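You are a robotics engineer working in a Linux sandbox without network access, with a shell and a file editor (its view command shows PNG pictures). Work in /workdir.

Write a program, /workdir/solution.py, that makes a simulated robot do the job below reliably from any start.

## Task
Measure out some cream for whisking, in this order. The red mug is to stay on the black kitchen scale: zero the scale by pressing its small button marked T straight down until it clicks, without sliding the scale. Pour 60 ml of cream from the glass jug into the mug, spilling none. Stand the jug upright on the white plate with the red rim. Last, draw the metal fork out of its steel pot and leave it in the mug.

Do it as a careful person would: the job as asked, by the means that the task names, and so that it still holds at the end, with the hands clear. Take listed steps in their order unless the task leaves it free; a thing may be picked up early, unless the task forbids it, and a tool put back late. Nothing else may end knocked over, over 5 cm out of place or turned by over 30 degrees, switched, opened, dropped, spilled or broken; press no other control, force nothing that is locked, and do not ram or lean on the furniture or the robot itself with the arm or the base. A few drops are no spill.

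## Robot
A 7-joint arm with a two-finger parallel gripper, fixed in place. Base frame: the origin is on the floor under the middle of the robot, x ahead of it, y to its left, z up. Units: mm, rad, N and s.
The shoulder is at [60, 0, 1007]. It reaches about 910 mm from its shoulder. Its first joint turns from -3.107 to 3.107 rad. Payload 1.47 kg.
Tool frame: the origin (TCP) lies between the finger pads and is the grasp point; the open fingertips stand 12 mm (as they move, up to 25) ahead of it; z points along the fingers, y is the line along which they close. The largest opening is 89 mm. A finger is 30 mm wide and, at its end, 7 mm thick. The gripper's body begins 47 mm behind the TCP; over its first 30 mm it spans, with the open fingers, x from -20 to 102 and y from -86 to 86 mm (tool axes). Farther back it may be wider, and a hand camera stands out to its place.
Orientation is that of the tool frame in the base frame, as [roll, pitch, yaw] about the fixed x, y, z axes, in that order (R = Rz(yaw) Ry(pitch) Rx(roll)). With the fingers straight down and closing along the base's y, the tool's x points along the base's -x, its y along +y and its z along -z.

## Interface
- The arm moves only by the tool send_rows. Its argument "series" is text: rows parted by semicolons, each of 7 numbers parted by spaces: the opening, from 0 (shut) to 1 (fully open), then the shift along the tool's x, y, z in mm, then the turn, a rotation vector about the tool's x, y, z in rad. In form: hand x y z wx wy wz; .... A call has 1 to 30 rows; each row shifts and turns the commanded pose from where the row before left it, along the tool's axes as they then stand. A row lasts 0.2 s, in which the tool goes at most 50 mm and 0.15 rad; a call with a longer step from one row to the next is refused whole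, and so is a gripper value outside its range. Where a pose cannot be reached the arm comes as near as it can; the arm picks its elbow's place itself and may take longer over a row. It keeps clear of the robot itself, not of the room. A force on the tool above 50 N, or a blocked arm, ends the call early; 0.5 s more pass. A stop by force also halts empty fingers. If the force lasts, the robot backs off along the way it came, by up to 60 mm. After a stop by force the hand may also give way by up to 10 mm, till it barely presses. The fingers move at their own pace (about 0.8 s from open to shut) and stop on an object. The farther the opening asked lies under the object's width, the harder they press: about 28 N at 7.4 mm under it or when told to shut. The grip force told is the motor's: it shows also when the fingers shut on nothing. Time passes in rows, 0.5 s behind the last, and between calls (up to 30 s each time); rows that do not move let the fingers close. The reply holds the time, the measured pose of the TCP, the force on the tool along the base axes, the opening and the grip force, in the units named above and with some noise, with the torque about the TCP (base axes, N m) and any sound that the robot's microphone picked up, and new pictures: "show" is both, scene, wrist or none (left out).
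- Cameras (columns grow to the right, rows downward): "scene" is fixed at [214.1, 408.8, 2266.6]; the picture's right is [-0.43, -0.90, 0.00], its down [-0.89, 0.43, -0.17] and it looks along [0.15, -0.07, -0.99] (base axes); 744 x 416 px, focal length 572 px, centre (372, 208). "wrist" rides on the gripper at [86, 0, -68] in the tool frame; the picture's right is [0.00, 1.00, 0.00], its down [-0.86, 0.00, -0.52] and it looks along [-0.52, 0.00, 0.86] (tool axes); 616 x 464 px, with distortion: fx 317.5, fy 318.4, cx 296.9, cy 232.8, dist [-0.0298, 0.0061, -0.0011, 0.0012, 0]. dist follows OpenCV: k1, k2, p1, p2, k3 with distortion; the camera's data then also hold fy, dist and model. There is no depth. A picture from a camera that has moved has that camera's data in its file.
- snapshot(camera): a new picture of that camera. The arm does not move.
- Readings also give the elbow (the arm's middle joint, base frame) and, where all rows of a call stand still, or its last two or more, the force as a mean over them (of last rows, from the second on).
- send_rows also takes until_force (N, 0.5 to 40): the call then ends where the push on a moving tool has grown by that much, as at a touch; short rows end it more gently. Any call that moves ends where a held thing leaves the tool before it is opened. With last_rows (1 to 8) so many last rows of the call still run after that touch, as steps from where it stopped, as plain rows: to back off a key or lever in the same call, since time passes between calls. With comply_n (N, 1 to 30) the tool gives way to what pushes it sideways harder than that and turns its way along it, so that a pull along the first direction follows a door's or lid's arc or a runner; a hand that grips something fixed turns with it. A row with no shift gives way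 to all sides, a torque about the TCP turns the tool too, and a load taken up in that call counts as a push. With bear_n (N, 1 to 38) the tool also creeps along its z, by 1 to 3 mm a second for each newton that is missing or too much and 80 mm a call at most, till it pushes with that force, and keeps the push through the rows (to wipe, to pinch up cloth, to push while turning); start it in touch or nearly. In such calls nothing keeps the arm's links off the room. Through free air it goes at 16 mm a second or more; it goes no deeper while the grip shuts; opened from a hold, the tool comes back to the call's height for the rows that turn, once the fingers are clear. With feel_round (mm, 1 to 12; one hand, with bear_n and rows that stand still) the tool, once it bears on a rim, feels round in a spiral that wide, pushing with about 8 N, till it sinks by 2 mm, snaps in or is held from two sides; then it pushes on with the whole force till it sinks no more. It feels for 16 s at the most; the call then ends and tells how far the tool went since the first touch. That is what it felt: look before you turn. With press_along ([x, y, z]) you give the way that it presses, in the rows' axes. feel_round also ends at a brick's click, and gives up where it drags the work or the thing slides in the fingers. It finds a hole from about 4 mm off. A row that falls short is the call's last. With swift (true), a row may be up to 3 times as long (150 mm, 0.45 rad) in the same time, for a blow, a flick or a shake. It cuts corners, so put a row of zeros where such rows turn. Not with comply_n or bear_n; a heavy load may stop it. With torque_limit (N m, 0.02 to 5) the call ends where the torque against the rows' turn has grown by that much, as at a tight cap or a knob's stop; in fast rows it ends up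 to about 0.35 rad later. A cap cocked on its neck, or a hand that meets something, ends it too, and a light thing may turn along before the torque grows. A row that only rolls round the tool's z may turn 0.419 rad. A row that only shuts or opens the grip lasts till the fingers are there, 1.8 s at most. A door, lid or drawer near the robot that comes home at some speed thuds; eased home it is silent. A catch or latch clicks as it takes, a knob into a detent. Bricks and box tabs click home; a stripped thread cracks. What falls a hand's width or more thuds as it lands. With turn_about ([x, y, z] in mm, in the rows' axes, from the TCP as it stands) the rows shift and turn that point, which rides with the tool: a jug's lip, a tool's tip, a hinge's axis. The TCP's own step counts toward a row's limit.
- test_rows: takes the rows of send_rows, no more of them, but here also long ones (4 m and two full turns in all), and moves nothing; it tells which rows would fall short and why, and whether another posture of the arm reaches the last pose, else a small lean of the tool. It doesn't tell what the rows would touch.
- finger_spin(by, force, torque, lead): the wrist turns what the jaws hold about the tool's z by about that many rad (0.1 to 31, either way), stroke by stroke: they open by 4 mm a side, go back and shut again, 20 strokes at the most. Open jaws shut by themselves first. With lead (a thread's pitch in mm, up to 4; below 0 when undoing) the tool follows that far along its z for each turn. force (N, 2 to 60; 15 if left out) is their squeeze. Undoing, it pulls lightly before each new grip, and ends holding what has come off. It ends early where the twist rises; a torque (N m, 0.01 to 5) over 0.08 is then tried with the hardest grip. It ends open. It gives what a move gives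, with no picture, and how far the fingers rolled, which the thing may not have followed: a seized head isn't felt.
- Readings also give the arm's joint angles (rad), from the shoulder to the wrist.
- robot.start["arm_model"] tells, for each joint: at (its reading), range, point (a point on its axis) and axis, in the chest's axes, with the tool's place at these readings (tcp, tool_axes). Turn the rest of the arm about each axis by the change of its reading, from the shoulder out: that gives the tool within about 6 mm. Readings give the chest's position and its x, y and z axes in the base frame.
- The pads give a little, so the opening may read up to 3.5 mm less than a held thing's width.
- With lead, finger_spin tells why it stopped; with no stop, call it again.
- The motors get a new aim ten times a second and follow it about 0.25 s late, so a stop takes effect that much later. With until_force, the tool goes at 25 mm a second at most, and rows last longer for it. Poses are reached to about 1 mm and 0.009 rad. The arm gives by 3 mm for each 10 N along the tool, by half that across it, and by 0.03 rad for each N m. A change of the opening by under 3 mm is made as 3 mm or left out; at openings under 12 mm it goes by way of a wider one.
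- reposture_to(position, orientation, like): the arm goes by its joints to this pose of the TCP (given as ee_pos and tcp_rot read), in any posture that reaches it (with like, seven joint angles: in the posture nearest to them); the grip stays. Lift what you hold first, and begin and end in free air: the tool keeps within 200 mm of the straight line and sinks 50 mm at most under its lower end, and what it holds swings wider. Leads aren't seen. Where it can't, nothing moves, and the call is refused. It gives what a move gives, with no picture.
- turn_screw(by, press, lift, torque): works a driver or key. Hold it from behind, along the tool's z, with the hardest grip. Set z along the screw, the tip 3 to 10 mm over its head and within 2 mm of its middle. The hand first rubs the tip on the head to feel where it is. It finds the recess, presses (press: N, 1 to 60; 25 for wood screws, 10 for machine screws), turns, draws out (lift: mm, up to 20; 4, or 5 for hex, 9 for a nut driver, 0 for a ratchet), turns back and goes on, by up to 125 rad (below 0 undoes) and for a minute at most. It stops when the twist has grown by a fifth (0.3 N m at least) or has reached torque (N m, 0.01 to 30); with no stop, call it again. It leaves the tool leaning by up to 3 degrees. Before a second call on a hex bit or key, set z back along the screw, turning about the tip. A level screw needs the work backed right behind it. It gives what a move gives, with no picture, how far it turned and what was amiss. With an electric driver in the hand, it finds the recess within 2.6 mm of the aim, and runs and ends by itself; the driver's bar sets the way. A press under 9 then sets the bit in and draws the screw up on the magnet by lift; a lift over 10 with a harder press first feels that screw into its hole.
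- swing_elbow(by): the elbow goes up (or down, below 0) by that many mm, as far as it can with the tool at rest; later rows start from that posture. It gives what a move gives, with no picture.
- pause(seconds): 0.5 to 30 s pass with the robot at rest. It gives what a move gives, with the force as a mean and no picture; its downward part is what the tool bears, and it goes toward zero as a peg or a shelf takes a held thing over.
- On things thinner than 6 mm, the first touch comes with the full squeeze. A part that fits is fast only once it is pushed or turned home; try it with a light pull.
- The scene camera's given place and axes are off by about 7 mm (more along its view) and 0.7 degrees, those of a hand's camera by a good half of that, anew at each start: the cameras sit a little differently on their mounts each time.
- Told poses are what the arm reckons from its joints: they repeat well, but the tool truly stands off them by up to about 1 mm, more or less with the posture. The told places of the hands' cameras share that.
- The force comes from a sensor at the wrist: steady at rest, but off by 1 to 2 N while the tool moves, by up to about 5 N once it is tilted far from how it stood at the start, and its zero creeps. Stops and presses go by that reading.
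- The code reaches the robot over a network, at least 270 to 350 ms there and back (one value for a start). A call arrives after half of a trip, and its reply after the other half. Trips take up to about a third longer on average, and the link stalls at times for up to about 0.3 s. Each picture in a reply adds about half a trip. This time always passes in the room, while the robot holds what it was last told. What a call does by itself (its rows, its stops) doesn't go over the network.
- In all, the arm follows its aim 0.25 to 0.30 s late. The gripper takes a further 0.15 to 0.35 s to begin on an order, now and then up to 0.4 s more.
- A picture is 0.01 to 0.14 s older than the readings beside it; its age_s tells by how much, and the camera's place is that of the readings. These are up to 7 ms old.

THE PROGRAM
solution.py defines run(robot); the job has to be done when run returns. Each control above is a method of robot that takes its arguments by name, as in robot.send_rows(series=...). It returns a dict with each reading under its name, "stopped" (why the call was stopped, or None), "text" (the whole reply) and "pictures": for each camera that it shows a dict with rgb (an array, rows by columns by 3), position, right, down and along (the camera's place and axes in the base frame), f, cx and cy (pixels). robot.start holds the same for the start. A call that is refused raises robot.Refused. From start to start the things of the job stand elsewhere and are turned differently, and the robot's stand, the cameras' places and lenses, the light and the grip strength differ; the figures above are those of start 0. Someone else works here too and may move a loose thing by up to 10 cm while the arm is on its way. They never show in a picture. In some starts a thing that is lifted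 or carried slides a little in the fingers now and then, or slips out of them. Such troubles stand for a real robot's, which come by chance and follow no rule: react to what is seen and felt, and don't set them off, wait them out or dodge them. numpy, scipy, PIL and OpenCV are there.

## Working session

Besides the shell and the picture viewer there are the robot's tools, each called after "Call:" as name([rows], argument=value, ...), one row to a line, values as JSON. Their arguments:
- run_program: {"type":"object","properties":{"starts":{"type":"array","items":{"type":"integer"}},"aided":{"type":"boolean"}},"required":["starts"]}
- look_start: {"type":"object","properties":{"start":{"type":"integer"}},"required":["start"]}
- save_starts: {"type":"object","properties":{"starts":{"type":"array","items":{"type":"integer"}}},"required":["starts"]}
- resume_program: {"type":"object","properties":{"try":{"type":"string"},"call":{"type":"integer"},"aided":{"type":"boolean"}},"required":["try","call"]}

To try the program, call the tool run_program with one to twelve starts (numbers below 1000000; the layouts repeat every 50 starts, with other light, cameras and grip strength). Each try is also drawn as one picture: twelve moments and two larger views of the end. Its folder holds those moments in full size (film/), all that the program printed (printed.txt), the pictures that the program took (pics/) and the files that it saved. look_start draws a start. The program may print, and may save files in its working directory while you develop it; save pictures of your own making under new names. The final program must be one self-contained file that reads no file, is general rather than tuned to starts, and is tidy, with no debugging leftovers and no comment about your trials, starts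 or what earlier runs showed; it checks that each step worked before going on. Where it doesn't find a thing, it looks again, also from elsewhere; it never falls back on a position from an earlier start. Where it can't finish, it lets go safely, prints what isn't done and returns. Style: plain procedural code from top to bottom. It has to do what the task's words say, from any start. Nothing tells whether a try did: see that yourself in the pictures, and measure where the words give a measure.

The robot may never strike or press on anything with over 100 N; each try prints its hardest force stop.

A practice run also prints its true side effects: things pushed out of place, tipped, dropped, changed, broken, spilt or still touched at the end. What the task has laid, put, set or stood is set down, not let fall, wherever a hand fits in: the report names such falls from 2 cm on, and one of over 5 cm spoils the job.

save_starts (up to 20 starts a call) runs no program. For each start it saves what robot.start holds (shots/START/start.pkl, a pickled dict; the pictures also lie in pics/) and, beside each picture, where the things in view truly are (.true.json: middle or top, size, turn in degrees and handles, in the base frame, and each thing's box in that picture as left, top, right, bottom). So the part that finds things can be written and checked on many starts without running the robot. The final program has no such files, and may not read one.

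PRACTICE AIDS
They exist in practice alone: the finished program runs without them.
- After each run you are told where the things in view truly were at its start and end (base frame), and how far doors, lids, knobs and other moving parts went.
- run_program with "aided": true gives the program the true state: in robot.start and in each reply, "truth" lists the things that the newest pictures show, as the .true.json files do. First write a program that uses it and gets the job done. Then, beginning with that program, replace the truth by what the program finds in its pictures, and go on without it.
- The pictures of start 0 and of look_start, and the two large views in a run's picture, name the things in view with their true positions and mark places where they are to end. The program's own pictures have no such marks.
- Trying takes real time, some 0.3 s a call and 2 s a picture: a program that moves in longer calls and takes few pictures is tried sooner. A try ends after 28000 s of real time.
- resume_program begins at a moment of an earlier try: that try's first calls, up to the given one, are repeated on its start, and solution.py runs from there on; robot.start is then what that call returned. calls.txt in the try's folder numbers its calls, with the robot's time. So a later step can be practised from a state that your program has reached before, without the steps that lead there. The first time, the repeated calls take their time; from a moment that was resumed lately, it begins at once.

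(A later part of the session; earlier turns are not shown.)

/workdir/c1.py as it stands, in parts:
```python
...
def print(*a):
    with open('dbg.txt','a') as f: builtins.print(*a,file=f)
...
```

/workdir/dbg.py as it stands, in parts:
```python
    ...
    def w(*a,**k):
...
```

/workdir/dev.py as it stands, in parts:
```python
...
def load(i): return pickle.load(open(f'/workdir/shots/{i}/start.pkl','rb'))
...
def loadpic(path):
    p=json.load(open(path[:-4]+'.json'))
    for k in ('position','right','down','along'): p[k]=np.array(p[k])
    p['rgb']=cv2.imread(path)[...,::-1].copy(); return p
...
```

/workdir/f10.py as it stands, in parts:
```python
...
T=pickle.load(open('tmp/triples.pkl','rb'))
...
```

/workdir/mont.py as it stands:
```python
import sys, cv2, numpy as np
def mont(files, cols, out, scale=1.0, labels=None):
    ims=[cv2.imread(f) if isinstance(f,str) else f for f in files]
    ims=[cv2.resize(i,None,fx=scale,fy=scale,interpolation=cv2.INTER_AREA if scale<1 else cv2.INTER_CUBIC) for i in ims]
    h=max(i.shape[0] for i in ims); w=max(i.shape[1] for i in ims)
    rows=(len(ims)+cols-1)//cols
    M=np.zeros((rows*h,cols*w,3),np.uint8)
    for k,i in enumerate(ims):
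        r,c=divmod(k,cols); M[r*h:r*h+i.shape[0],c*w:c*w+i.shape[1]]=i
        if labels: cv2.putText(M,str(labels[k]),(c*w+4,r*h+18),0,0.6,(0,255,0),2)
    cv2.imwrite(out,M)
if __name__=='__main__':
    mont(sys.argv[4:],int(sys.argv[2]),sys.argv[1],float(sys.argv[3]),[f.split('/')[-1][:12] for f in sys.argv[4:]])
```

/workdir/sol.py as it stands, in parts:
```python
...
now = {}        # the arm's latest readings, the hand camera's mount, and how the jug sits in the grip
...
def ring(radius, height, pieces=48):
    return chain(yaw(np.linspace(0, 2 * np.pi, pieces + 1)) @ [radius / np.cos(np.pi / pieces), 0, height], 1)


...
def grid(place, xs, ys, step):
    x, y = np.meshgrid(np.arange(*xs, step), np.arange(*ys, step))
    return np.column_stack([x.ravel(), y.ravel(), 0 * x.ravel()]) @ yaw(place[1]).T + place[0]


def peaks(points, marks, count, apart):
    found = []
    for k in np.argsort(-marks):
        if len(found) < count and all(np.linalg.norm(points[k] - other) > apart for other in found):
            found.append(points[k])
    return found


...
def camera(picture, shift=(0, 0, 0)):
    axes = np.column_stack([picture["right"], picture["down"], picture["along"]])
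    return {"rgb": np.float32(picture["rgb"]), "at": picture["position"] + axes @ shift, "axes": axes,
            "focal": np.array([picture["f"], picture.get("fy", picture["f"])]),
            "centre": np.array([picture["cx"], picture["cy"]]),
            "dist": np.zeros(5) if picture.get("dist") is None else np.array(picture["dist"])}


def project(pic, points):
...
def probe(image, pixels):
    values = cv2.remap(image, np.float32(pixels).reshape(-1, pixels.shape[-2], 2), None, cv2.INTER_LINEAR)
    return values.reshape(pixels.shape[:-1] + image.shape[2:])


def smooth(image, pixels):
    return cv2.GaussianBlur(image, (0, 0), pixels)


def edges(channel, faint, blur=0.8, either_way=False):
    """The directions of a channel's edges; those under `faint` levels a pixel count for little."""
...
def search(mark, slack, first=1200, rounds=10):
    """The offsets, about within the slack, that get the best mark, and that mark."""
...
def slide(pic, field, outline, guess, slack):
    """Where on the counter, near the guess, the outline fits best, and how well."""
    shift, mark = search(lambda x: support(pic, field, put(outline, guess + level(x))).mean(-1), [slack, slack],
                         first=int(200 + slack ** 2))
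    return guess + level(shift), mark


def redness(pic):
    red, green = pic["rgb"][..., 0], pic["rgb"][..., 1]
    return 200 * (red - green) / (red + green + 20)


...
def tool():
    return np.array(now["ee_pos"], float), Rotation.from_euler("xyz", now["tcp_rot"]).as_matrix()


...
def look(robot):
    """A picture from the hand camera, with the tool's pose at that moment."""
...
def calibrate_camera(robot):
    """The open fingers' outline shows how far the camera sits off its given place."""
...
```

View /workdir/tmp/m.png

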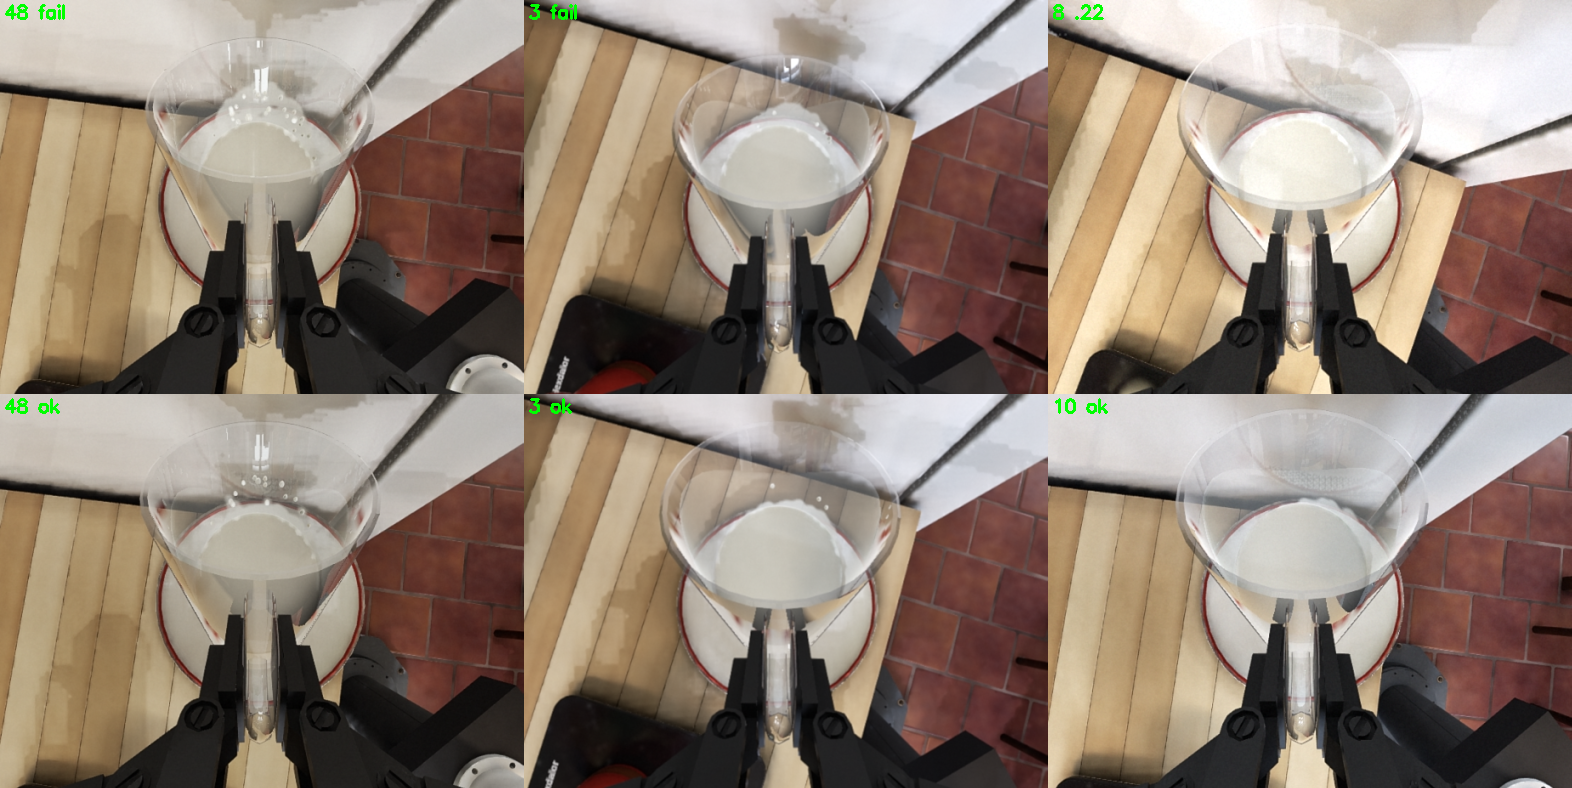

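```bash
cd /workdir && cat > fp.py <<'E'
import glob,re,sys,time,cv2,numpy as np,sol as S,dev
from scipy.spatial.transform import Rotation
st=dev.load(0)
def setup(d):
    F=sorted(glob.glob(d+'/pics/*_wrist.png'))
    S.now.update(st,slip=np.zeros(4),camera_shift=np.zeros(3))
    point,axes=S.tool(); w=S.camera(st['pictures']['wrist'])
    S.now.update(camera_at=(w['at']-point)@axes,camera_axes=axes.T@w['axes'])
    class R:
        def snapshot(s,camera): return {'pictures':{'wrist':dev.loadpic(F[s.n])}}
    r=R(); L=open(d+'/dbg.txt').read().splitlines()
    r.n=int(re.search(r' p(\d+) ',[l for l in L if 'calibrate_camera' in l and '!!' not in l][0])[1]); S.now['gripper_width']=88.5; S.calibrate_camera(r)
    return r,L
def newfind(pic,guess,slack):
    red = S.smooth(S.redness(pic), 1.0)
    spokes = S.ring(1, 0, 32)[:, 0]
    def mark(points):
        inside, *band = [S.probe(red, S.project(pic, points[:, None] + spokes * radius + 24 * S.UP)) for radius in (80, 90, 92.5, 95)]
        return (np.clip(np.max(band, 0) - inside, 0, 25) / 25 * np.clip(2 - abs(inside) / 12, 0, 1)).mean(-1)
    points = S.grid((guess, 0), (-slack, slack), (-slack, slack), 5.0); m=mark(points)
    field = S.edges(-red, 3, 2.5)
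    return [(S.slide(pic, field, S.ring(90, 24), p, 8),mark(p[None])[0]) for p in S.peaks(points,m,4,12)]
def job(d):
    r,L=setup(d); prev=None; out=[]
    for l in L:
        m=re.match(r'( *)find_plate t\d+ p(\d+) -> (None|\[[-\d., ]+\])',l)
        if not m: continue
        v=None if m[3]=='None' else np.array(eval(m[3]))
        if m[1] and prev is not None:
            r.n=int(m[2]); f=newfind(S.look(r),prev,130)
            out.append('%s p%s %s '%(d[5:],m[2],'NONE' if v is None else '')+' | '.join('d%.0f c%.2f f%.2f'%(np.linalg.norm(p-prev),c,k) for (p,k),c in f))
        if v is not None: prev=v
    return '\n'.join(out)
if __name__=='__main__':
    from multiprocessing import Pool
    for o in Pool(4).map(job,sorted(sum([glob.glob('runs/%s_*'%b) for b in sys.argv[1:]],[]))): print(o)
E
python fp.py 036 034
```

```text
034_start100 p57  d1 c0.64 f0.36 | d1 c0.30 f0.35 | d7 c0.26 f0.12 | d78 c0.26 f0.08
034_start100 p60  d2 c0.75 f0.43 | d4 c0.34 f0.36 | d1 c0.30 f0.41 | d168 c0.25 f0.07
034_start102 p55  d3 c0.59 f0.35 | d2 c0.36 f0.26 | d15 c0.22 f0.07 | d80 c0.21 f0.09
034_start102 p58  d0 c0.69 f0.42 | d5 c0.31 f0.14 | d4 c0.29 f0.27 | d170 c0.24 f0.08
034_start109 p53  d2 c0.60 f0.36 | d2 c0.34 f0.34 | d11 c0.30 f0.06 | d128 c0.24 f0.09
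034_start109 p56  d2 c0.74 f0.42 | d2 c0.32 f0.41 | d1 c0.32 f0.42 | d11 c0.25 f0.11
034_start111 p53  d2 c0.57 f0.34 | d3 c0.30 f0.29 | d2 c0.29 f0.34 | d95 c0.21 f0.07
034_start111 p56  d1 c0.70 f0.41 | d4 c0.30 f0.23 | d6 c0.29 f0.13 | d58 c0.21 f0.08
034_start112 p65  d5 c0.58 f0.36 | d5 c0.32 f0.36 | d116 c0.26 f0.09 | d16 c0.25 f0.10
034_start112 p68  d1 c0.75 f0.44 | d3 c0.32 f0.34 | d1 c0.31 f0.43 | d93 c0.25 f0.09
034_start117 p56  d1 c0.62 f0.37 | d1 c0.40 f0.37 | d3 c0.27 f0.20 | d80 c0.23 f0.08
034_start117 p59  d2 c0.77 f0.42 | d1 c0.36 f0.41 | d6 c0.29 f0.16 | d3 c0.24 f0.38
034_start118 p53  d3 c0.61 f0.35 | d1 c0.33 f0.27 | d43 c0.27 f0.07 | d15 c0.25 f0.08
034_start118 p56  d1 c0.75 f0.42 | d2 c0.33 f0.41 | d3 c0.28 f0.21 | d53 c0.25 f0.07
034_start120 p51  d1 c0.59 f0.36 | d6 c0.32 f0.11 | d1 c0.32 f0.35 | d81 c0.27 f0.11
034_start120 p54  d1 c0.73 f0.42 | d4 c0.32 f0.27 | d3 c0.30 f0.23 | d84 c0.30 f0.11
034_start122 p52  d2 c0.63 f0.35 | d3 c0.34 f0.35 | d112 c0.27 f0.11 | d15 c0.26 f0.09
034_start122 p55  d0 c0.73 f0.40 | d3 c0.33 f0.31 | d2 c0.32 f0.37 | d20 c0.23 f0.09

034_start128 p53  d3 c0.61 f0.35 | d3 c0.28 f0.34 | d4 c0.27 f0.32 | d81 c0.24 f0.09
034_start128 p56  d2 c0.72 f0.42 | d2 c0.38 f0.40 | d14 c0.32 f0.10 | d2 c0.27 f0.42
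034_start133 p58  d1 c0.60 f0.36 | d1 c0.33 f0.36 | d1 c0.29 f0.36 | d106 c0.28 f0.13
034_start133 p61  d1 c0.80 f0.44 | d3 c0.31 f0.22 | d3 c0.31 f0.40 | d24 c0.26 f0.04
036_start10 p23  d3 c0.57 f0.30 | d3 c0.31 f0.30 | d15 c0.30 f0.09 | d121 c0.27 f0.10
036_start10 p26  d3 c0.72 f0.34 | d13 c0.34 f0.11 | d1 c0.31 f0.25 | d22 c0.22 f0.06
036_start14 p40  d3 c0.63 f0.35 | d6 c0.34 f0.24 | d3 c0.25 f0.21 | d6 c0.25 f0.15
036_start14 p59  d3 c0.68 f0.40 | d4 c0.33 f0.34 | d68 c0.24 f0.09 | d113 c0.24 f0.06
036_start14 p62  d3 c0.72 f0.43 | d3 c0.32 f0.41 | d5 c0.30 f0.11 | d76 c0.26 f0.08
036_start22 p29  d4 c0.58 f0.35 | d5 c0.35 f0.30 | d16 c0.29 f0.07 | d108 c0.26 f0.12
036_start22 p32  d2 c0.70 f0.43 | d3 c0.34 f0.37 | d3 c0.27 f0.24 | d11 c0.26 f0.15
036_start22 p37  d1 c0.57 f0.33 | d14 c0.33 f0.12 | d1 c0.32 f0.33 | d111 c0.27 f0.11
036_start22 p40  d1 c0.73 f0.42 | d2 c0.33 f0.41 | d3 c0.33 f0.28 | d10 c0.25 f0.14
036_start26 p17  d1 c0.61 f0.34 | d2 c0.41 f0.32 | d82 c0.26 f0.12 | d8 c0.25 f0.13
036_start26 p20  d1 c0.71 f0.38 | d6 c0.36 f0.16 | d4 c0.30 f0.15 | d21 c0.24 f0.07
036_start26 p25  d2 c0.56 f0.32 | d3 c0.33 f0.31 | d16 c0.27 f0.04 | d3 c0.26 f0.29
036_start26 p28  d2 c0.72 f0.41 | d5 c0.31 f0.16 | d5 c0.31 f0.30 | d12 c0.22 f0.08
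036_start3 p17 NONE d10 c0.61 f0.12 | d10 c0.36 f0.12 | d41 c0.34 f0.10 | d49 c0.27 f0.08
036_start3 p33  d0 c0.58 f0.35 | d0 c0.30 f0.35 | d1 c0.29 f0.34 | d39 c0.28 f0.08
036_start3 p36  d1 c0.72 f0.42 | d1 c0.39 f0.39 | d7 c0.28 f0.11 | d32 c0.26 f0.10
036_start30 p18  d1 c0.73 f0.41 | d0 c0.32 f0.39 | d1 c0.28 f0.41 | d36 c0.27 f0.05
036_start30 p21  d2 c0.74 f0.44 | d2 c0.35 f0.43 | d17 c0.30 f0.09 | d2 c0.25 f0.44
036_start48 p17 NONE d10 c0.59 f0.10 | d10 c0.28 f0.10 | d6 c0.28 f0.08 | d19 c0.28 f0.06
036_start48 p31  d2 c0.70 f0.39 | d2 c0.29 f0.39 | d10 c0.29 f0.06 | d4 c0.29 f0.31
036_start48 p34  d1 c0.71 f0.41 | d1 c0.36 f0.34 | d12 c0.31 f0.10 | d19 c0.26 f0.05
036_start8 p23  d3 c0.62 f0.19 | d3 c0.32 f0.19 | d16 c0.25 f0.02 | d100 c0.23 f0.07
036_start8 p26  d3 c0.74 f0.24 | d5 c0.32 f0.17 | d3 c0.31 f0.24 | d65 c0.24 f0.07
```

```bash
cd /workdir && for s in 48 3; do echo == $s; awk '$1>=39 && $1<=47' runs/036_start$s/calls_dbg.txt | cut -c1-190; F=$(ls runs/036_start$s/pics/*_wrist.json | grep -v true | sed -n 18p); cat $F; echo; done; python - <<'E'
import fp,sol as S,numpy as np,cv2
from mont import mont
ims=[]
for d,n,g in (('runs/036_start48',17,[491,99,870.]),('runs/036_start3',17,[506,56,870.]),('runs/036_start8',23,[535,146,870.]),('runs/036_start3',33,[506,56,870.])):
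    r,L=fp.setup(d); r.n=n; pic=S.look(r); print(d,pic['tool'][0].round(1),S.now['camera_shift'].round(1))
    field=S.edges(-S.smooth(S.redness(pic),1.0),3,2.5)
    print([(dz,*[np.round(x,2) for x in S.slide(pic,field,S.ring(90,24),np.array(g)+[0,0,dz],15)]) for dz in (-20,-10,0,10)])
    im=pic['rgb'][...,::-1].astype(np.uint8).copy()
    for p in S.project(pic,S.ring(91,24)[:,0]+g): cv2.circle(im,(int(p[0]),int(p[1])),1,(0,255,0),-1)
    ims.append(im[60:400,140:480])
mont(ims,4,'tmp/m.png',1.1)
E
```

```text
== 48
39 send_rows 63.4 [175.5, 477.9, 996.7] [0.1, 0.0, -4.3] [-0.13, 0.4, -0.03] 11.5 27.8 [ 0.7 -0.1  1.   2.2 -1.1  1.1  2. ] [41.1, 42.0, 1300.9] None None
41 send_rows 66.6 [178.1, 395.6, 1030.1] [-0.1, 0.2, -5.1] [-0.17, 0.23, -0.04] 11.5 27.8 [ 1.  -0.6  0.5  2.5 -0.4  0.8  1.5] [-27.3, -81.0, 1280.0] None None
43 send_rows 74.1 [461.2, 124.5, 1137.8] [-0.4, 0.0, -4.8] [0.13, 0.12, 0.02] 11.5 27.7 [ 0.5 -0.4  0.1  2.1 -0.6  1.3  1.4] [-1.0, -31.1, 1297.1] None None
44 send_rows 76.0 [460.3, 125.2, 1051.1] [0.0, 0.1, -5.0] [0.11, 0.14, 0.0] 11.5 28.1 [ 0.5 -0.4  0.1  2.3 -0.6  1.1  1.5] [0.1, -28.1, 1297.0] None None
46 send_rows 83.8 [222.0, 472.9, 1153.0] [0.0, -0.1, -4.9] [-0.05, 0.19, 0.01] 11.5 28.0 [ 0.9 -0.1  0.6  1.8 -0.5  1.3  1.3] [41.0, 21.0, 1303.0] None None
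47 send_rows 86.0 [211.8, 487.6, 1050.2] [0.0, 0.1, -4.9] [-0.08, 0.21, -0.01] 11.5 28.4 [ 0.9 -0.1  0.6  2.  -0.6  1.   1.5] [49.0, 32.9, 1302.8] None None
{"position": [486.3, 105.3, 1156.0], "right": [-0.6069, -0.7947, -0.0016], "down": [-0.7932, 0.6058, -0.0623], "along": [0.0505, -0.0366, -0.998], "f": 317.5, "cx": 296.9, "cy": 232.8, "fy": 318.4, "dist": [-0.0298, 0.0061, -0.0011, 0.0012, 0], "model": "radial", "age_s": 0.104}
== 3
39 send_rows 64.6 [209.5, 373.1, 996.2] [-0.2, -0.4, -5.5] [-0.14, 0.36, 0.03] 11.6 28.2 [ 0.6 -0.8  0.9  2.7 -0.5  0.5  1.5] [-112.1, -62.1, 1242.0] None None
41 send_rows 67.6 [211.4, 290.8, 1029.8] [0.1, 0.1, -5.7] [-0.14, 0.27, 0.0] 11.6 27.3 [ 1.  -1.   0.3  2.8 -0.2  0.8  1.2] [-77.9, -170.0, 1209.2] None None
43 send_rows 76.0 [471.1, 76.2, 1109.1] [0.0, 0.1, -5.9] [0.06, 0.19, -0.03] 11.6 27.9 [ 0.5 -0.5 -0.1  2.3 -0.6  1.1  1.1] [-27.0, -50.0, 1287.0] None None
44 send_rows 77.4 [470.8, 76.8, 1057.4] [-0.3, 0.1, -5.4] [0.08, 0.19, -0.02] 11.6 28.2 [ 0.5 -0.5 -0.1  2.4 -0.6  0.9  1.2] [-25.9, -45.9, 1287.9] None None
46 send_rows 84.9 [242.3, 386.3, 1095.3] [0.0, 0.0, -5.5] [-0.1, 0.24, -0.01] 11.6 27.6 [ 0.9 -0.5  0.4  2.3 -0.4  1.   1.1] [-18.9, -62.1, 1287.0] None None
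47 send_rows 86.4 [242.9, 385.9, 1043.8] [-0.3, -0.2, -5.6] [-0.08, 0.2, 0.01] 11.6 28.3 [ 0.9 -0.5  0.4  2.4 -0.4  0.8  1.2] [-15.0, -56.8, 1289.0] None None
{"position": [499.7, 61.5, 1161.6], "right": [-0.473, -0.8811, 0.0027], "down": [-0.8796, 0.4721, -0.0589], "along": [0.0507, -0.0302, -0.9983], "f": 317.5, "cx": 296.9, "cy": 232.8, "fy": 318.4, "dist": [-0.0298, 0.0061, -0.0011, 0.0012, 0], "model": "radial", "age_s": 0.045}
runs/036_start48 [ 460.1  125.2 1051.3] [-2.4  4.7  5.3]
[(-20, array([486.19,  89.98, 850.  ]), np.float64(0.16)), (-10, array([492.81, 100.6 , 860.  ]), np.float64(0.19)), (0, array([490.69,  97.58, 870.  ]), np.float64(0.36)), (10, array([494.9 ,  91.45, 880.  ]), np.float64(0.11))]
runs/036_start3 [ 470.2   76.8 1057.1] [-0.5 -2.8 -4.6]
[(-20, array([510.28,  62.33, 850.  ]), np.float64(0.16)), (-10, array([501.96,  59.11, 860.  ]), np.float64(0.2)), (0, array([505.4 ,  56.64, 870.  ]), np.float64(0.37)), (10, array([512.31,  52.49, 880.  ]), np.float64(0.12))]
runs/036_start8 [ 496.   167.  1049.4] [ 0.9 -1.2 -0.4]
[(-20, array([533.8 , 137.74, 850.  ]), np.float64(0.15)), (-10, array([535.36, 141.88, 860.  ]), np.float64(0.21)), (0, array([534.27, 146.05, 870.  ]), np.float64(0.4)), (10, array([533.26, 152.22, 880.  ]), np.float64(0.1))]
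runs/036_start3 [ 468.5   75.1 1043.1] [-0.5 -2.8 -4.6]
[(-20, array([509.15,  63.45, 850.  ]), np.float64(0.16)), (-10, array([501.22,  59.04, 860.  ]), np.float64(0.2)), (0, array([505.14,  56.67, 870.  ]), np.float64(0.35)), (10, array([511.55,  53.42, 880.  ]), np.float64(0.13))]
```

View /workdir/tmp/m.png

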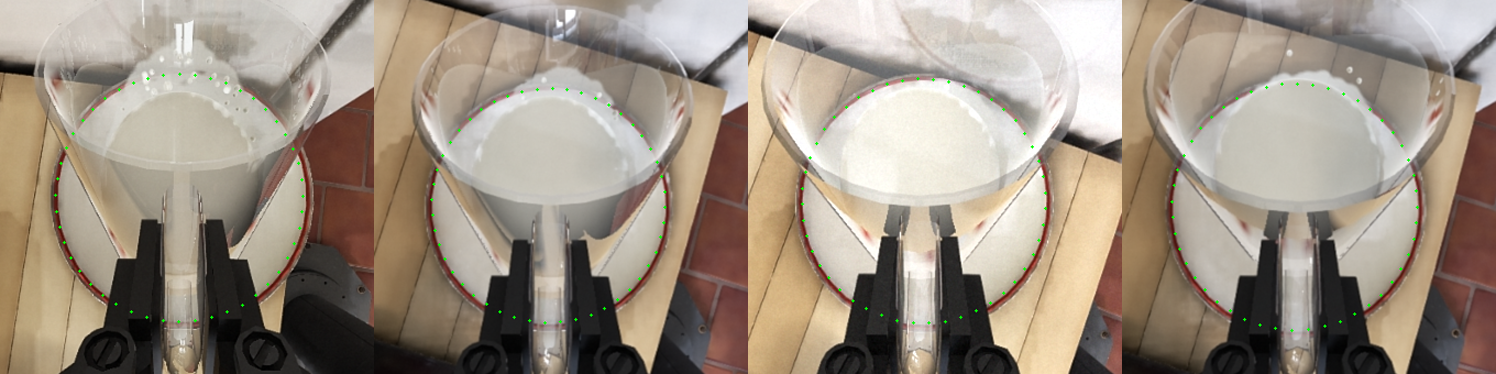

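```bash
cd /workdir && for s in 48 3 8 10; do grep -m1 "^find_plate" runs/036_start$s/dbg.txt | cut -c1-70; done; echo full runs:; for d in runs/030_* runs/034_*; do grep -m1 "^find_plate" $d/dbg.txt | sed 's/.*, \([0-9.]*\)\] \[.*/\1/' | tr '\n' ' '; done; echo; for s in 22 26; do echo == $s; sed -n '/^take_jug/,$p' runs/036_start$s/dbg.txt | grep -v "spot_\|find_mug\|survey\|fit_handle\|carry_way" | cut -c1-110 | tail -22; done; diff sol_v6.py sol.py
```

```text
find_plate t10 p3 -> [490.7, 99.6, 879.1] [0.35] 
find_plate t9 p3 -> [504.0, 58.2, 879.5] [0.36] 
find_plate t9 p3 -> [531.2, 148.4, 875.9] [0.37] cpu0.5
find_plate t10 p3 -> [520.4, 69.0, 873.3] [0.39] 
full runs:
869.7 868.1 870.0 867.7 869.7 867.7 870.6 870.9 870.3 868.8 869.9 868.2 870.6 868.4 868.9 868.8 868.9 869.6 869.0 868.3 865.9 868.1 868.2 870.7 
== 22
 track_jug t136 p29 -> True slip [0.8, 0.0, -1.9, -0.7] [0.56] 
 find_plate t136 p29 -> [478.1, 95.4, 870.5] [0.35] 
  # call 81 [422.7, 140.2, 1011.5] [0.5, 0.2, -5.1]  stopped in row 17: the force on the tool changed by as mu
  track_jug t144 p30 -> True slip [0.7, 0.0, -1.6, -0.7] [0.68] 
  # call 84 [396.4, 163.7, 983.3] [1.0, 0.0, -1.1]  stopped in row 3: the force on the tool changed by as much
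 set_jug_down t153 p30 -> None  
 face_handle t156 p31 -> ([462.1, 109.3, 878.5],-0.689) [0.63] 
 find_plate t156 p32 -> [476.2, 96.1, 870.5] [0.42] 
  face_handle t159 p33 -> ([462.4, 109.3, 878.5],-0.689) [0.55] 
  face_handle t161 p34 -> ([461.8, 110.0, 878.5],-0.706) [0.45] 
  track_jug t167 p35 -> True slip [0.4, 0.2, -1.2, -0.5] [0.5] 
 lift_jug t170 p35 -> None  cpu0.6
 track_jug t170 p36 -> True slip [0.4, 0.1, -1.3, -0.3] [0.53] 
 track_jug t173 p37 -> True slip [0.6, 0.2, -1.6, -0.4] [0.57] 
 find_plate t173 p37 -> [477.5, 95.5, 870.5] [0.33] 
  # call 102 [447.4, 120.6, 1011.8] [0.3, 0.4, -5.1]  stopped in row 14: the force on the tool changed by as m
  track_jug t179 p38 -> True slip [0.4, 0.1, -1.4, -0.2] [0.64] 
  # call 105 [420.3, 142.6, 978.3] [0.0, 0.9, -3.3]  stopped in row 4: the force on the tool changed by as muc
 set_jug_down t189 p38 -> None  
 face_handle t190 p39 -> ([477.4, 96.2, 878.5],-0.672) [0.55] 
 find_plate t190 p40 -> [476.5, 96.1, 870.5] [0.41] 
stand_jug_on_plate t190 p40 -> None  cpu3.5
== 26
 track_jug t82 p17 -> True slip [0.5, -0.5, -0.6, 5.4] [0.57] 
 find_plate t82 p17 -> [582.3, 232.8, 871.3] [0.34] 
  # call 48 [580.0, 233.1, 1017.0] [0.0, 0.6, -5.2]  stopped in row 17: the force on the tool changed by as mu
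  track_jug t90 p18 -> True slip [0.8, -0.5, -1.2, 5.3] [0.59] 
  # call 51 [543.5, 239.3, 983.3] [-0.7, 0.7, 0.9]  stopped in row 2: the force on the tool changed by as much
 set_jug_down t99 p18 -> None  
 face_handle t101 p19 -> ([605.3, 225.3, 879.3],-0.012) [0.34] 
 find_plate t101 p20 -> [582.0, 231.8, 871.3] [0.38] 
  face_handle t104 p21 -> ([599.0, 225.7, 879.3],0.005) [0.38] 
  face_handle t106 p22 -> ([598.9, 226.0, 879.3],0.005) [0.35] 
  track_jug t111 p23 -> True slip [1.2, -0.4, -5.0, -4.5] [0.48] 
 lift_jug t114 p23 -> None  cpu0.5
 track_jug t114 p24 -> True slip [0.4, -0.3, -3.5, -3.6] [0.52] 
 track_jug t118 p25 -> True slip [0.6, -0.2, -3.5, -3.5] [0.51] 
 find_plate t118 p25 -> [584.2, 231.7, 871.3] [0.32] 
  # call 69 [547.5, 237.3, 1012.8] [0.3, 0.4, -4.6]  stopped in row 16: the force on the tool changed by as mu
  track_jug t124 p26 -> True slip [0.7, -0.2, -3.8, -3.6] [0.56] 
  # call 72 [510.8, 241.8, 982.1] [0.5, 0.6, -2.2]  stopped in row 3: the force on the tool changed by as much
 set_jug_down t133 p26 -> None  
 face_handle t134 p27 -> ([582.8, 231.6, 879.3],-0.102) [0.54] 
 find_plate t134 p28 -> [582.3, 232.0, 871.3] [0.42] 
stand_jug_on_plate t134 p28 -> None  cpu3.1
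23a24,25
> PLATE_REACH = 84.0                          # within this of the plate's middle, nothing can be in the way
> PLATE_SLACK = 15.0                          # a jug whose rim is farther off that middle may lean on the slope
613c615,617
<     """The tool's pose with the jug over the place, tipped about the front edge of its foot."""
---
>     """The tool's pose with the jug over the place, tipped about the front edge of its foot.
> 
>     A jug that is tipped far is held back, so that its lip does not reach past a plate at that place."""
615c619,620
<     return holding(beside(place, [JUG_FOOT, 0, height]) - axes @ [JUG_FOOT, 0, 0], axes)
---
>     overhang = max(JUG_RADIUS + JUG_TOP * np.sin(tilt) - PLATE_REACH, 0)
>     return holding(beside(place, [JUG_FOOT - overhang, 0, height]) - axes @ [JUG_FOOT, 0, 0], axes)
655c660
<     check_grip(look(robot))
---
>     require(track_jug(look(robot)), "the jug's rim is not to be seen in the grip")
657,658c662
<     move(robot, [carrying(jug, 0, 30)], 0, mm=10)
<     check_grip(look(robot))
---
>     move(robot, [carrying(jug, 0, 30)], 0, mm=10, rad=0.06)
676a681
>             check_grip(look(robot))
697,699c702,704
< def set_jug_down(robot, ground):
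<     """Lower the jug onto the front edge of its foot, rock it upright, let go and draw the hand back."""
<     def toe():
---
> def set_jug_down(robot, place):
>     """Feel for the ground with the front edge of the jug's foot, stand the jug upright, let go and draw back."""
>     def height_and_tilt():
701c706
<         return foot + JUG_FOOT * axes[:, 0], axes
---
>         return (foot + JUG_FOOT * axes[:, 0] - place[0])[2], np.arcsin(-axes[2, 0])
702a708
>     height, tilt = height_and_tilt()
705c711
<         steer(robot, [(point - (toe()[0][2] - ground + 12) * UP, axes)], 0, mm=2.5, until_force=3.5)
---
>         steer(robot, [(point - (height + 12) * UP, axes)], 0, mm=2.5, until_force=3.5)
707c713,714
<         if toe()[0][2] < ground + 8:
---
>         height, tilt = height_and_tilt()
>         if height < 8:
709,713c716,718
<     edge, axes = toe()
<     heading = np.arctan2(axes[1, 0], axes[0, 0])
<     place = beside((edge, heading), [-JUG_FOOT, 0, 0]), heading
<     steer(robot, [carrying(place, tilt, 1) for tilt in np.linspace(np.arcsin(-axes[2, 0]), 0, 5)], 0, mm=8, rad=0.06)
<     steer(robot, [carrying(place, 0, -10)], 0, mm=2, until_force=3.5)
---
>     rocking = [carrying(place, stage, height + 1 + 12 * stage) for stage in np.linspace(tilt, 0, 5)]
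>     steer(robot, rocking, 0, mm=8, rad=0.06)
>     steer(robot, [carrying(place, 0, min(height, 0) - 10)], 0, mm=2, until_force=3.5)
789d793
<     track_jug(look(robot))
790a795
>         track_jug(look(robot))
800c805
<         set_jug_down(robot, place[0][2])
---
>         set_jug_down(robot, place)
804c809
<         if np.linalg.norm(level(jug[0] - plate)) < 25:
---
>         if np.linalg.norm(level(jug[0] - plate)) < PLATE_SLACK:
1054c1059
<         set_jug_down(robot, now["jug_from"][0][2])
---
>         set_jug_down(robot, now["jug_from"])
1091c1096
<                 elif np.linalg.norm(level(jug[0] - plate)) > 25:
---
>                 elif np.linalg.norm(level(jug[0] - plate)) > PLATE_SLACK:
```

```bash
cd /workdir && cp sol.py solution.py && python -c "import solution" && awk 'length>120' solution.py | wc -l
```

```text
0
```

Call:
run_program(starts=[98,97,108,110,130,168,94,106,124,105,103,127])

```text
start 98: the program ran to its end; ended at 373 s after 223 calls; force stops 0; side effects: none; picture: runs/037_start98/film.png
truly, at the start (base frame, mm): kitchen scale tare button middle [339.0, 275.0, 889.0], slid to -0.0 (shut 0.0, open 2.0); cream jug middle [157.0, 510.0, 935.0], turned 97.0 degrees; mug middle [387.0, 401.0, 934.0], turned 45.0 degrees; dessert plate middle [491.0, 99.0, 882.0], turned 148.0 degrees; fork middle [480.0, 613.0, 964.0], turned -101.0 degrees; kitchen scale middle [361.0, 375.0, 879.0], turned -45.0 degrees
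truly, at the end (base frame, mm): kitchen scale tare button middle [339.0, 275.0, 889.0], slid to -0.0 (shut 0.0, open 2.0); cream jug middle [472.0, 112.0, 943.0], turned 143.0 degrees; mug middle [387.0, 401.0, 934.0], turned 45.0 degrees; dessert plate middle [491.0, 98.0, 882.0], turned 148.0 degrees; fork middle [364.0, 360.0, 973.0], turned -108.0 degrees; kitchen scale middle [361.0, 375.0, 879.0], turned -45.0 degrees; wooden spoon middle [562.0, 513.0, 1028.0], turned 120.0 degrees; wooden spatula middle [567.0, 553.0, 1029.0], turned 65.0 degrees; utensil pot middle [552.0, 523.0, 955.0], turned -45.0 degrees; utensil pot middle [481.0, 622.0, 945.0], turned -45.0 degrees
truly, parts that move: kitchen scale tare button slides from 0 (shut) to 2 (open) mm: -0 at the start, -0 to 1.4 on the way, -0 at the end
While trying to pour the cream: the jug has slid in the fingers.
While trying to pour the cream: the jug has slid in the fingers.
Poured 59 g of cream.
All done.

start 97: the program ran to its end; ended at 370 s after 225 calls; force stops 0; side effects: none; picture: runs/037_start97/film.png
truly, at the start (base frame, mm): kitchen scale tare button middle [339.0, 204.0, 889.0], slid to -0.0 (shut 0.0, open 2.0); cream jug middle [95.0, 416.0, 935.0], turned 121.0 degrees; mug middle [387.0, 330.0, 934.0], turned 45.0 degrees; dessert plate middle [517.0, 56.0, 882.0], turned 43.0 degrees; fork middle [480.0, 543.0, 964.0], turned -101.0 degrees; kitchen scale middle [361.0, 304.0, 879.0], turned -45.0 degrees
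truly, at the end (base frame, mm): kitchen scale tare button middle [339.0, 204.0, 889.0], slid to -0.0 (shut 0.0, open 2.0); cream jug middle [498.0, 67.0, 943.0], turned 149.0 degrees; mug middle [387.0, 330.0, 934.0], turned 45.0 degrees; dessert plate middle [517.0, 56.0, 882.0], turned 43.0 degrees; fork middle [365.0, 289.0, 973.0], turned -107.0 degrees; kitchen scale middle [361.0, 304.0, 879.0], turned -45.0 degrees; wooden spoon middle [562.0, 442.0, 1028.0], turned 120.0 degrees; wooden spatula middle [567.0, 482.0, 1029.0], turned 65.0 degrees; utensil pot middle [552.0, 452.0, 955.0], turned -45.0 degrees; utensil pot middle [483.0, 552.0, 945.0], turned -47.0 degrees
truly, parts that move: kitchen scale tare button slides from 0 (shut) to 2 (open) mm: -0 at the start, -0 to 1.4 on the way, -0 at the end
While trying to pour the cream: the jug has slid in the fingers.
Poured 60 g of cream.
All done.

start 108: the program ran to its end; ended at 288 s after 180 calls; force stops 0; side effects: none; picture: runs/037_start108/film.png
truly, at the start (base frame, mm): kitchen scale tare button middle [339.0, 275.0, 889.0], slid to -0.0 (shut 0.0, open 2.0); cream jug middle [223.0, 490.0, 935.0], turned -53.0 degrees; mug middle [387.0, 401.0, 934.0], turned 45.0 degrees; dessert plate middle [535.0, 146.0, 882.0], turned 26.0 degrees; fork middle [480.0, 613.0, 964.0], turned -101.0 degrees; kitchen scale middle [361.0, 375.0, 879.0], turned -45.0 degrees
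truly, at the end (base frame, mm): kitchen scale tare button middle [339.0, 275.0, 889.0], slid to -0.0 (shut 0.0, open 2.0); cream jug middle [515.0, 155.0, 943.0], turned 153.0 degrees; mug middle [387.0, 401.0, 934.0], turned 45.0 degrees; dessert plate middle [535.0, 146.0, 882.0], turned 26.0 degrees; fork middle [365.0, 359.0, 973.0], turned -108.0 degrees; kitchen scale middle [361.0, 375.0, 879.0], turned -45.0 degrees; wooden spoon middle [562.0, 513.0, 1028.0], turned 120.0 degrees; wooden spatula middle [567.0, 553.0, 1029.0], turned 65.0 degrees; utensil pot middle [552.0, 523.0, 955.0], turned -45.0 degrees; utensil pot middle [481.0, 622.0, 945.0], turned -45.0 degrees
truly, parts that move: kitchen scale tare button slides from 0 (shut) to 2 (open) mm: -0 at the start, -0 to 1.5 on the way, -0 at the end
Poured 61 g of cream.
All done.

start 110: the program ran to its end; ended at 276 s after 168 calls; force stops 0; side effects: none; picture: runs/037_start110/film.png
truly, at the start (base frame, mm): kitchen scale tare button middle [374.0, 240.0, 889.0], slid to -0.0 (shut 0.0, open 2.0); cream jug middle [240.0, 513.0, 935.0], turned 153.0 degrees; mug middle [422.0, 365.0, 934.0], turned 45.0 degrees; dessert plate middle [523.0, 66.0, 882.0], turned 22.0 degrees; fork middle [516.0, 578.0, 964.0], turned -101.0 degrees; kitchen scale middle [396.0, 339.0, 879.0], turned -45.0 degrees; wooden spoon middle [597.0, 478.0, 1028.0], turned -16.0 degrees; wooden spatula middle [603.0, 518.0, 1029.0], turned 65.0 degrees; utensil pot middle [587.0, 488.0, 955.0], turned -45.0 degrees; utensil pot middle [516.0, 587.0, 945.0], turned -45.0 degrees
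truly, at the end (base frame, mm): kitchen scale tare button middle [374.0, 240.0, 889.0], slid to -0.0 (shut 0.0, open 2.0); cream jug middle [505.0, 78.0, 943.0], turned 143.0 degrees; mug middle [423.0, 367.0, 934.0], turned 45.0 degrees; dessert plate middle [523.0, 66.0, 882.0], turned 22.0 degrees; fork middle [400.0, 326.0, 973.0], turned -107.0 degrees; kitchen scale middle [396.0, 339.0, 879.0], turned -45.0 degrees; wooden spoon middle [597.0, 478.0, 1028.0], turned 120.0 degrees; wooden spatula middle [603.0, 518.0, 1029.0], turned 65.0 degrees; utensil pot middle [587.0, 488.0, 955.0], turned -45.0 degrees; utensil pot middle [516.0, 587.0, 945.0], turned -45.0 degrees
truly, parts that move: kitchen scale tare button slides from 0 (shut) to 2 (open) mm: -0 at the start, -0 to 1.4 on the way, -0 at the end
Poured 61 g of cream.
All done.

start 130: the program ran to its end; ended at 275 s after 175 calls; force stops 0; side effects: none; picture: runs/037_start130/film.png
truly, at the start (base frame, mm): kitchen scale tare button middle [339.0, 275.0, 889.0], slid to -0.0 (shut 0.0, open 2.0); cream jug middle [127.0, 485.0, 935.0], turned 19.0 degrees; mug middle [387.0, 401.0, 934.0], turned 45.0 degrees; dessert plate middle [489.0, 110.0, 882.0], turned 13.0 degrees; fork middle [480.0, 613.0, 964.0], turned -101.0 degrees; kitchen scale middle [361.0, 375.0, 879.0], turned -45.0 degrees; wooden spoon middle [562.0, 513.0, 1028.0], turned -16.0 degrees
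truly, at the end (base frame, mm): kitchen scale tare button middle [339.0, 275.0, 889.0], slid to -0.0 (shut 0.0, open 2.0); cream jug middle [472.0, 124.0, 943.0], turned 144.0 degrees; mug middle [387.0, 401.0, 934.0], turned 45.0 degrees; dessert plate middle [489.0, 110.0, 882.0], turned 13.0 degrees; fork middle [364.0, 360.0, 973.0], turned -108.0 degrees; kitchen scale middle [361.0, 375.0, 879.0], turned -45.0 degrees; wooden spoon middle [562.0, 513.0, 1028.0], turned 120.0 degrees; wooden spatula middle [567.0, 553.0, 1029.0], turned 65.0 degrees; utensil pot middle [552.0, 523.0, 955.0], turned -45.0 degrees; utensil pot middle [482.0, 622.0, 945.0], turned -46.0 degrees
truly, parts that move: kitchen scale tare button slides from 0 (shut) to 2 (open) mm: -0 at the start, -0 to 1.5 on the way, -0 at the end
Poured 59 g of cream.
All done.

start 168: the program ran to its end; ended at 274 s after 171 calls; force stops 0; side effects: none; picture: runs/037_start168/film.png
truly, at the start (base frame, mm): kitchen scale tare button middle [409.0, 204.0, 889.0], slid to -0.0 (shut 0.0, open 2.0); cream jug middle [240.0, 490.0, 935.0], turned -173.0 degrees; mug middle [458.0, 330.0, 934.0], turned 45.0 degrees; dessert plate middle [592.0, 71.0, 882.0], turned 56.0 degrees; fork middle [551.0, 543.0, 964.0], turned -101.0 degrees; kitchen scale middle [431.0, 304.0, 879.0], turned -45.0 degrees
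truly, at the end (base frame, mm): kitchen scale tare button middle [409.0, 204.0, 889.0], slid to -0.0 (shut 0.0, open 2.0); cream jug middle [573.0, 81.0, 943.0], turned 153.0 degrees; mug middle [458.0, 330.0, 934.0], turned 45.0 degrees; dessert plate middle [592.0, 71.0, 882.0], turned 56.0 degrees; fork middle [434.0, 289.0, 973.0], turned -108.0 degrees; kitchen scale middle [431.0, 304.0, 879.0], turned -45.0 degrees; wooden spoon middle [633.0, 442.0, 1028.0], turned 120.0 degrees; wooden spatula middle [638.0, 482.0, 1029.0], turned 65.0 degrees; utensil pot middle [622.0, 452.0, 955.0], turned -45.0 degrees; utensil pot middle [552.0, 551.0, 945.0], turned -45.0 degrees
truly, parts that move: kitchen scale tare button slides from 0 (shut) to 2 (open) mm: -0 at the start, -0 to 1.4 on the way, -0 at the end
Poured 59 g of cream.
All done.

start 94: the program ran to its end; ended at 341 s after 206 calls; force stops 0; side effects: spilled 26 ml or g; spilled 26 ml, and the words allow no drop; something was spilt; picture: runs/037_start94/film.png
truly, at the start (base frame, mm): kitchen scale tare button middle [374.0, 240.0, 889.0], slid to -0.0 (shut 0.0, open 2.0); cream jug middle [166.0, 413.0, 935.0], turned -165.0 degrees; mug middle [422.0, 365.0, 934.0], turned 45.0 degrees; dessert plate middle [668.0, 222.0, 882.0], turned 82.0 degrees; fork middle [516.0, 578.0, 964.0], turned -101.0 degrees; kitchen scale middle [396.0, 339.0, 879.0], turned -45.0 degrees
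truly, at the end (base frame, mm): kitchen scale tare button middle [374.0, 240.0, 889.0], slid to -0.0 (shut 0.0, open 2.0); cream jug middle [644.0, 224.0, 943.0], turned 177.0 degrees; mug middle [422.0, 365.0, 934.0], turned 45.0 degrees; dessert plate middle [668.0, 222.0, 882.0], turned 82.0 degrees; fork middle [400.0, 324.0, 973.0], turned -108.0 degrees; kitchen scale middle [396.0, 339.0, 879.0], turned -45.0 degrees; wooden spoon middle [597.0, 478.0, 1028.0], turned 120.0 degrees; wooden spatula middle [603.0, 518.0, 1029.0], turned 65.0 degrees; utensil pot middle [587.0, 488.0, 955.0], turned -45.0 degrees; utensil pot middle [516.0, 587.0, 945.0], turned -45.0 degrees
truly, parts that move: kitchen scale tare button slides from 0 (shut) to 2 (open) mm: -0 at the start, -0 to 1.4 on the way, -0 at the end
While trying to pour the cream: the jug has slid in the fingers.
Poured 60 g of cream.
All done.

start 106: the program ran to its end; ended at 281 s after 176 calls; force stops 0; side effects: none; picture: runs/037_start106/film.png
truly, at the start (base frame, mm): kitchen scale tare button middle [374.0, 310.0, 889.0], slid to -0.0 (shut 0.0, open 2.0); cream jug middle [226.0, 508.0, 935.0], turned 58.0 degrees; mug middle [422.0, 436.0, 934.0], turned 45.0 degrees; dessert plate middle [676.0, 296.0, 882.0], turned 57.0 degrees; fork middle [516.0, 649.0, 964.0], turned -101.0 degrees; kitchen scale middle [396.0, 410.0, 879.0], turned -45.0 degrees
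truly, at the end (base frame, mm): kitchen scale tare button middle [374.0, 310.0, 889.0], slid to -0.0 (shut 0.0, open 2.0); cream jug middle [652.0, 295.0, 943.0], turned 177.0 degrees; mug middle [422.0, 436.0, 934.0], turned 45.0 degrees; dessert plate middle [676.0, 296.0, 882.0], turned 57.0 degrees; fork middle [400.0, 395.0, 973.0], turned -109.0 degrees; kitchen scale middle [396.0, 410.0, 879.0], turned -45.0 degrees; wooden spoon middle [597.0, 549.0, 1028.0], turned 120.0 degrees; wooden spatula middle [603.0, 589.0, 1029.0], turned 65.0 degrees; utensil pot middle [587.0, 559.0, 955.0], turned -45.0 degrees; utensil pot middle [516.0, 658.0, 945.0], turned -45.0 degrees
truly, parts that move: kitchen scale tare button slides from 0 (shut) to 2 (open) mm: -0 at the start, -0 to 1.4 on the way, -0 at the end
Poured 61 g of cream.
All done.

start 124: the program ran to its end; ended at 818 s after 512 calls; force stops 1, the hardest at 50 N; side effects: cream jug tipped; spilled 189 ml or g; spilled 189 ml, and the words allow no drop; cream jug was dropped, not set down; something was spilt; picture: runs/037_start124/film.png
truly, at the start (base frame, mm): kitchen scale tare button middle [384.0, -45.0, 889.0], slid to -0.0 (shut 0.0, open 2.0); cream jug middle [577.0, 198.0, 935.0], turned -127.0 degrees; mug middle [507.0, 10.0, 934.0], turned 0.0 degrees; dessert plate middle [585.0, -268.0, 882.0], turned 22.0 degrees; fork middle [723.0, 94.0, 964.0], turned -146.0 degrees; kitchen scale middle [470.0, 10.0, 879.0], turned -90.0 degrees
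truly, at the end (base frame, mm): kitchen scale tare button middle [384.0, -45.0, 889.0], slid to -0.0 (shut 0.0, open 2.0); cream jug middle [423.0, 253.0, 904.0], turned 77.0 degrees; mug middle [507.0, 10.0, 934.0], turned 0.0 degrees; dessert plate middle [585.0, -268.0, 882.0], turned 22.0 degrees; fork middle [723.0, 94.0, 964.0], turned -146.0 degrees; kitchen scale middle [470.0, 10.0, 879.0], turned -90.0 degrees; wooden spoon middle [710.0, -34.0, 1028.0], turned -61.0 degrees; wooden spatula middle [742.0, -10.0, 1029.0], turned 20.0 degrees; utensil pot middle [710.0, -20.0, 955.0], turned -90.0 degrees
truly, parts that move: kitchen scale tare button slides from 0 (shut) to 2 (open) mm: -0 at the start, -0 to 1.4 on the way, -0 at the end
Poured 60 g of cream.
While trying to stand the jug on the plate: the hand was stopped on its way.
While trying to stand the jug on the plate: the jug is not to be seen.
While trying to stand the jug on the plate: the jug is not to be seen.
While trying to stand the jug on the plate: the jug is not to be seen.
While trying to stand the jug on the plate: the jug is not to be seen.
While trying to stand the jug on the plate: the jug is not to be seen.
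While trying to stand the jug on the plate: the jug is not to be seen.
While trying to stand the jug on the plate: the jug is not to be seen.
While trying to stand the jug on the plate: the jug is not to be seen.
While trying to stand the jug on the plate: the jug is not to be seen.
Not done: stand the jug on the plate, put the fork in the mug.

start 105: the program ran to its end; ended at 269 s after 168 calls; force stops 0; side effects: none; picture: runs/037_start105/film.png
truly, at the start (base frame, mm): kitchen scale tare button middle [339.0, 275.0, 889.0], slid to -0.0 (shut 0.0, open 2.0); cream jug middle [262.0, 625.0, 935.0], turned -15.0 degrees; mug middle [387.0, 401.0, 934.0], turned 45.0 degrees; dessert plate middle [559.0, 185.0, 882.0], turned 161.0 degrees; fork middle [480.0, 614.0, 964.0], turned -101.0 degrees; kitchen scale middle [361.0, 375.0, 879.0], turned -45.0 degrees
truly, at the end (base frame, mm): kitchen scale tare button middle [339.0, 275.0, 889.0], slid to -0.0 (shut 0.0, open 2.0); cream jug middle [539.0, 191.0, 943.0], turned 163.0 degrees; mug middle [387.0, 401.0, 934.0], turned 45.0 degrees; dessert plate middle [559.0, 185.0, 882.0], turned 161.0 degrees; fork middle [365.0, 360.0, 973.0], turned -108.0 degrees; kitchen scale middle [361.0, 375.0, 879.0], turned -45.0 degrees; wooden spoon middle [562.0, 513.0, 1028.0], turned 120.0 degrees; wooden spatula middle [567.0, 553.0, 1029.0], turned 65.0 degrees; utensil pot middle [552.0, 523.0, 955.0], turned -45.0 degrees; utensil pot middle [482.0, 622.0, 945.0], turned -47.0 degrees
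truly, parts that move: kitchen scale tare button slides from 0 (shut) to 2 (open) mm: -0 at the start, -0 to 1.4 on the way, -0 at the end
Poured 60 g of cream.
All done.

start 103: the program ran to its end; ended at 288 s after 181 calls; force stops 0; side effects: none; picture: runs/037_start103/film.png
truly, at the start (base frame, mm): kitchen scale tare button middle [374.0, 169.0, 889.0], slid to -0.0 (shut 0.0, open 2.0); cream jug middle [323.0, 505.0, 935.0], turned -79.0 degrees; mug middle [422.0, 295.0, 934.0], turned 45.0 degrees; dessert plate middle [506.0, 56.0, 882.0], turned 58.0 degrees; fork middle [516.0, 507.0, 964.0], turned -101.0 degrees; kitchen scale middle [396.0, 269.0, 879.0], turned -45.0 degrees; wooden spoon middle [597.0, 407.0, 1028.0], turned -16.0 degrees; wooden spatula middle [603.0, 447.0, 1029.0], turned 65.0 degrees; utensil pot middle [587.0, 417.0, 955.0], turned -45.0 degrees; copper saucepan middle [544.0, 615.0, 1422.0], turned -135.0 degrees; utensil pot middle [516.0, 516.0, 945.0], turned -45.0 degrees
truly, at the end (base frame, mm): kitchen scale tare button middle [374.0, 169.0, 889.0], slid to -0.0 (shut 0.0, open 2.0); cream jug middle [488.0, 69.0, 943.0], turned 151.0 degrees; mug middle [422.0, 295.0, 934.0], turned 45.0 degrees; dessert plate middle [506.0, 56.0, 882.0], turned 58.0 degrees; fork middle [399.0, 254.0, 973.0], turned -108.0 degrees; kitchen scale middle [396.0, 269.0, 879.0], turned -45.0 degrees; wooden spoon middle [597.0, 407.0, 1028.0], turned 120.0 degrees; wooden spatula middle [603.0, 447.0, 1029.0], turned 65.0 degrees; utensil pot middle [587.0, 417.0, 955.0], turned -45.0 degrees; utensil pot middle [517.0, 516.0, 945.0], turned -46.0 degrees
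truly, parts that move: kitchen scale tare button slides from 0 (shut) to 2 (open) mm: -0 at the start, -0 to 1.4 on the way, -0 at the end
Poured 60 g of cream.
All done.

start 127: the program ran to its end; ended at 289 s after 180 calls; force stops 0; side effects: none; picture: runs/037_start127/film.png
truly, at the start (base frame, mm): kitchen scale tare button middle [409.0, 275.0, 889.0], slid to -0.0 (shut 0.0, open 2.0); cream jug middle [265.0, 488.0, 935.0], turned 103.0 degrees; mug middle [458.0, 401.0, 934.0], turned 45.0 degrees; dessert plate middle [633.0, 191.0, 882.0], turned 56.0 degrees; fork middle [551.0, 613.0, 964.0], turned -101.0 degrees; kitchen scale middle [431.0, 375.0, 879.0], turned -45.0 degrees
truly, at the end (base frame, mm): kitchen scale tare button middle [409.0, 275.0, 889.0], slid to -0.0 (shut 0.0, open 2.0); cream jug middle [613.0, 198.0, 943.0], turned 164.0 degrees; mug middle [458.0, 401.0, 934.0], turned 45.0 degrees; dessert plate middle [633.0, 191.0, 882.0], turned 56.0 degrees; fork middle [435.0, 360.0, 973.0], turned -108.0 degrees; kitchen scale middle [431.0, 375.0, 879.0], turned -45.0 degrees; wooden spoon middle [633.0, 513.0, 1028.0], turned 120.0 degrees; wooden spatula middle [638.0, 553.0, 1029.0], turned 65.0 degrees; utensil pot middle [622.0, 523.0, 955.0], turned -45.0 degrees; utensil pot middle [552.0, 622.0, 945.0], turned -45.0 degrees
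truly, parts that move: kitchen scale tare button slides from 0 (shut) to 2 (open) mm: -0 at the start, -0 to 1.4 on the way, -0 at the end
Poured 59 g of cream.
All done.
```

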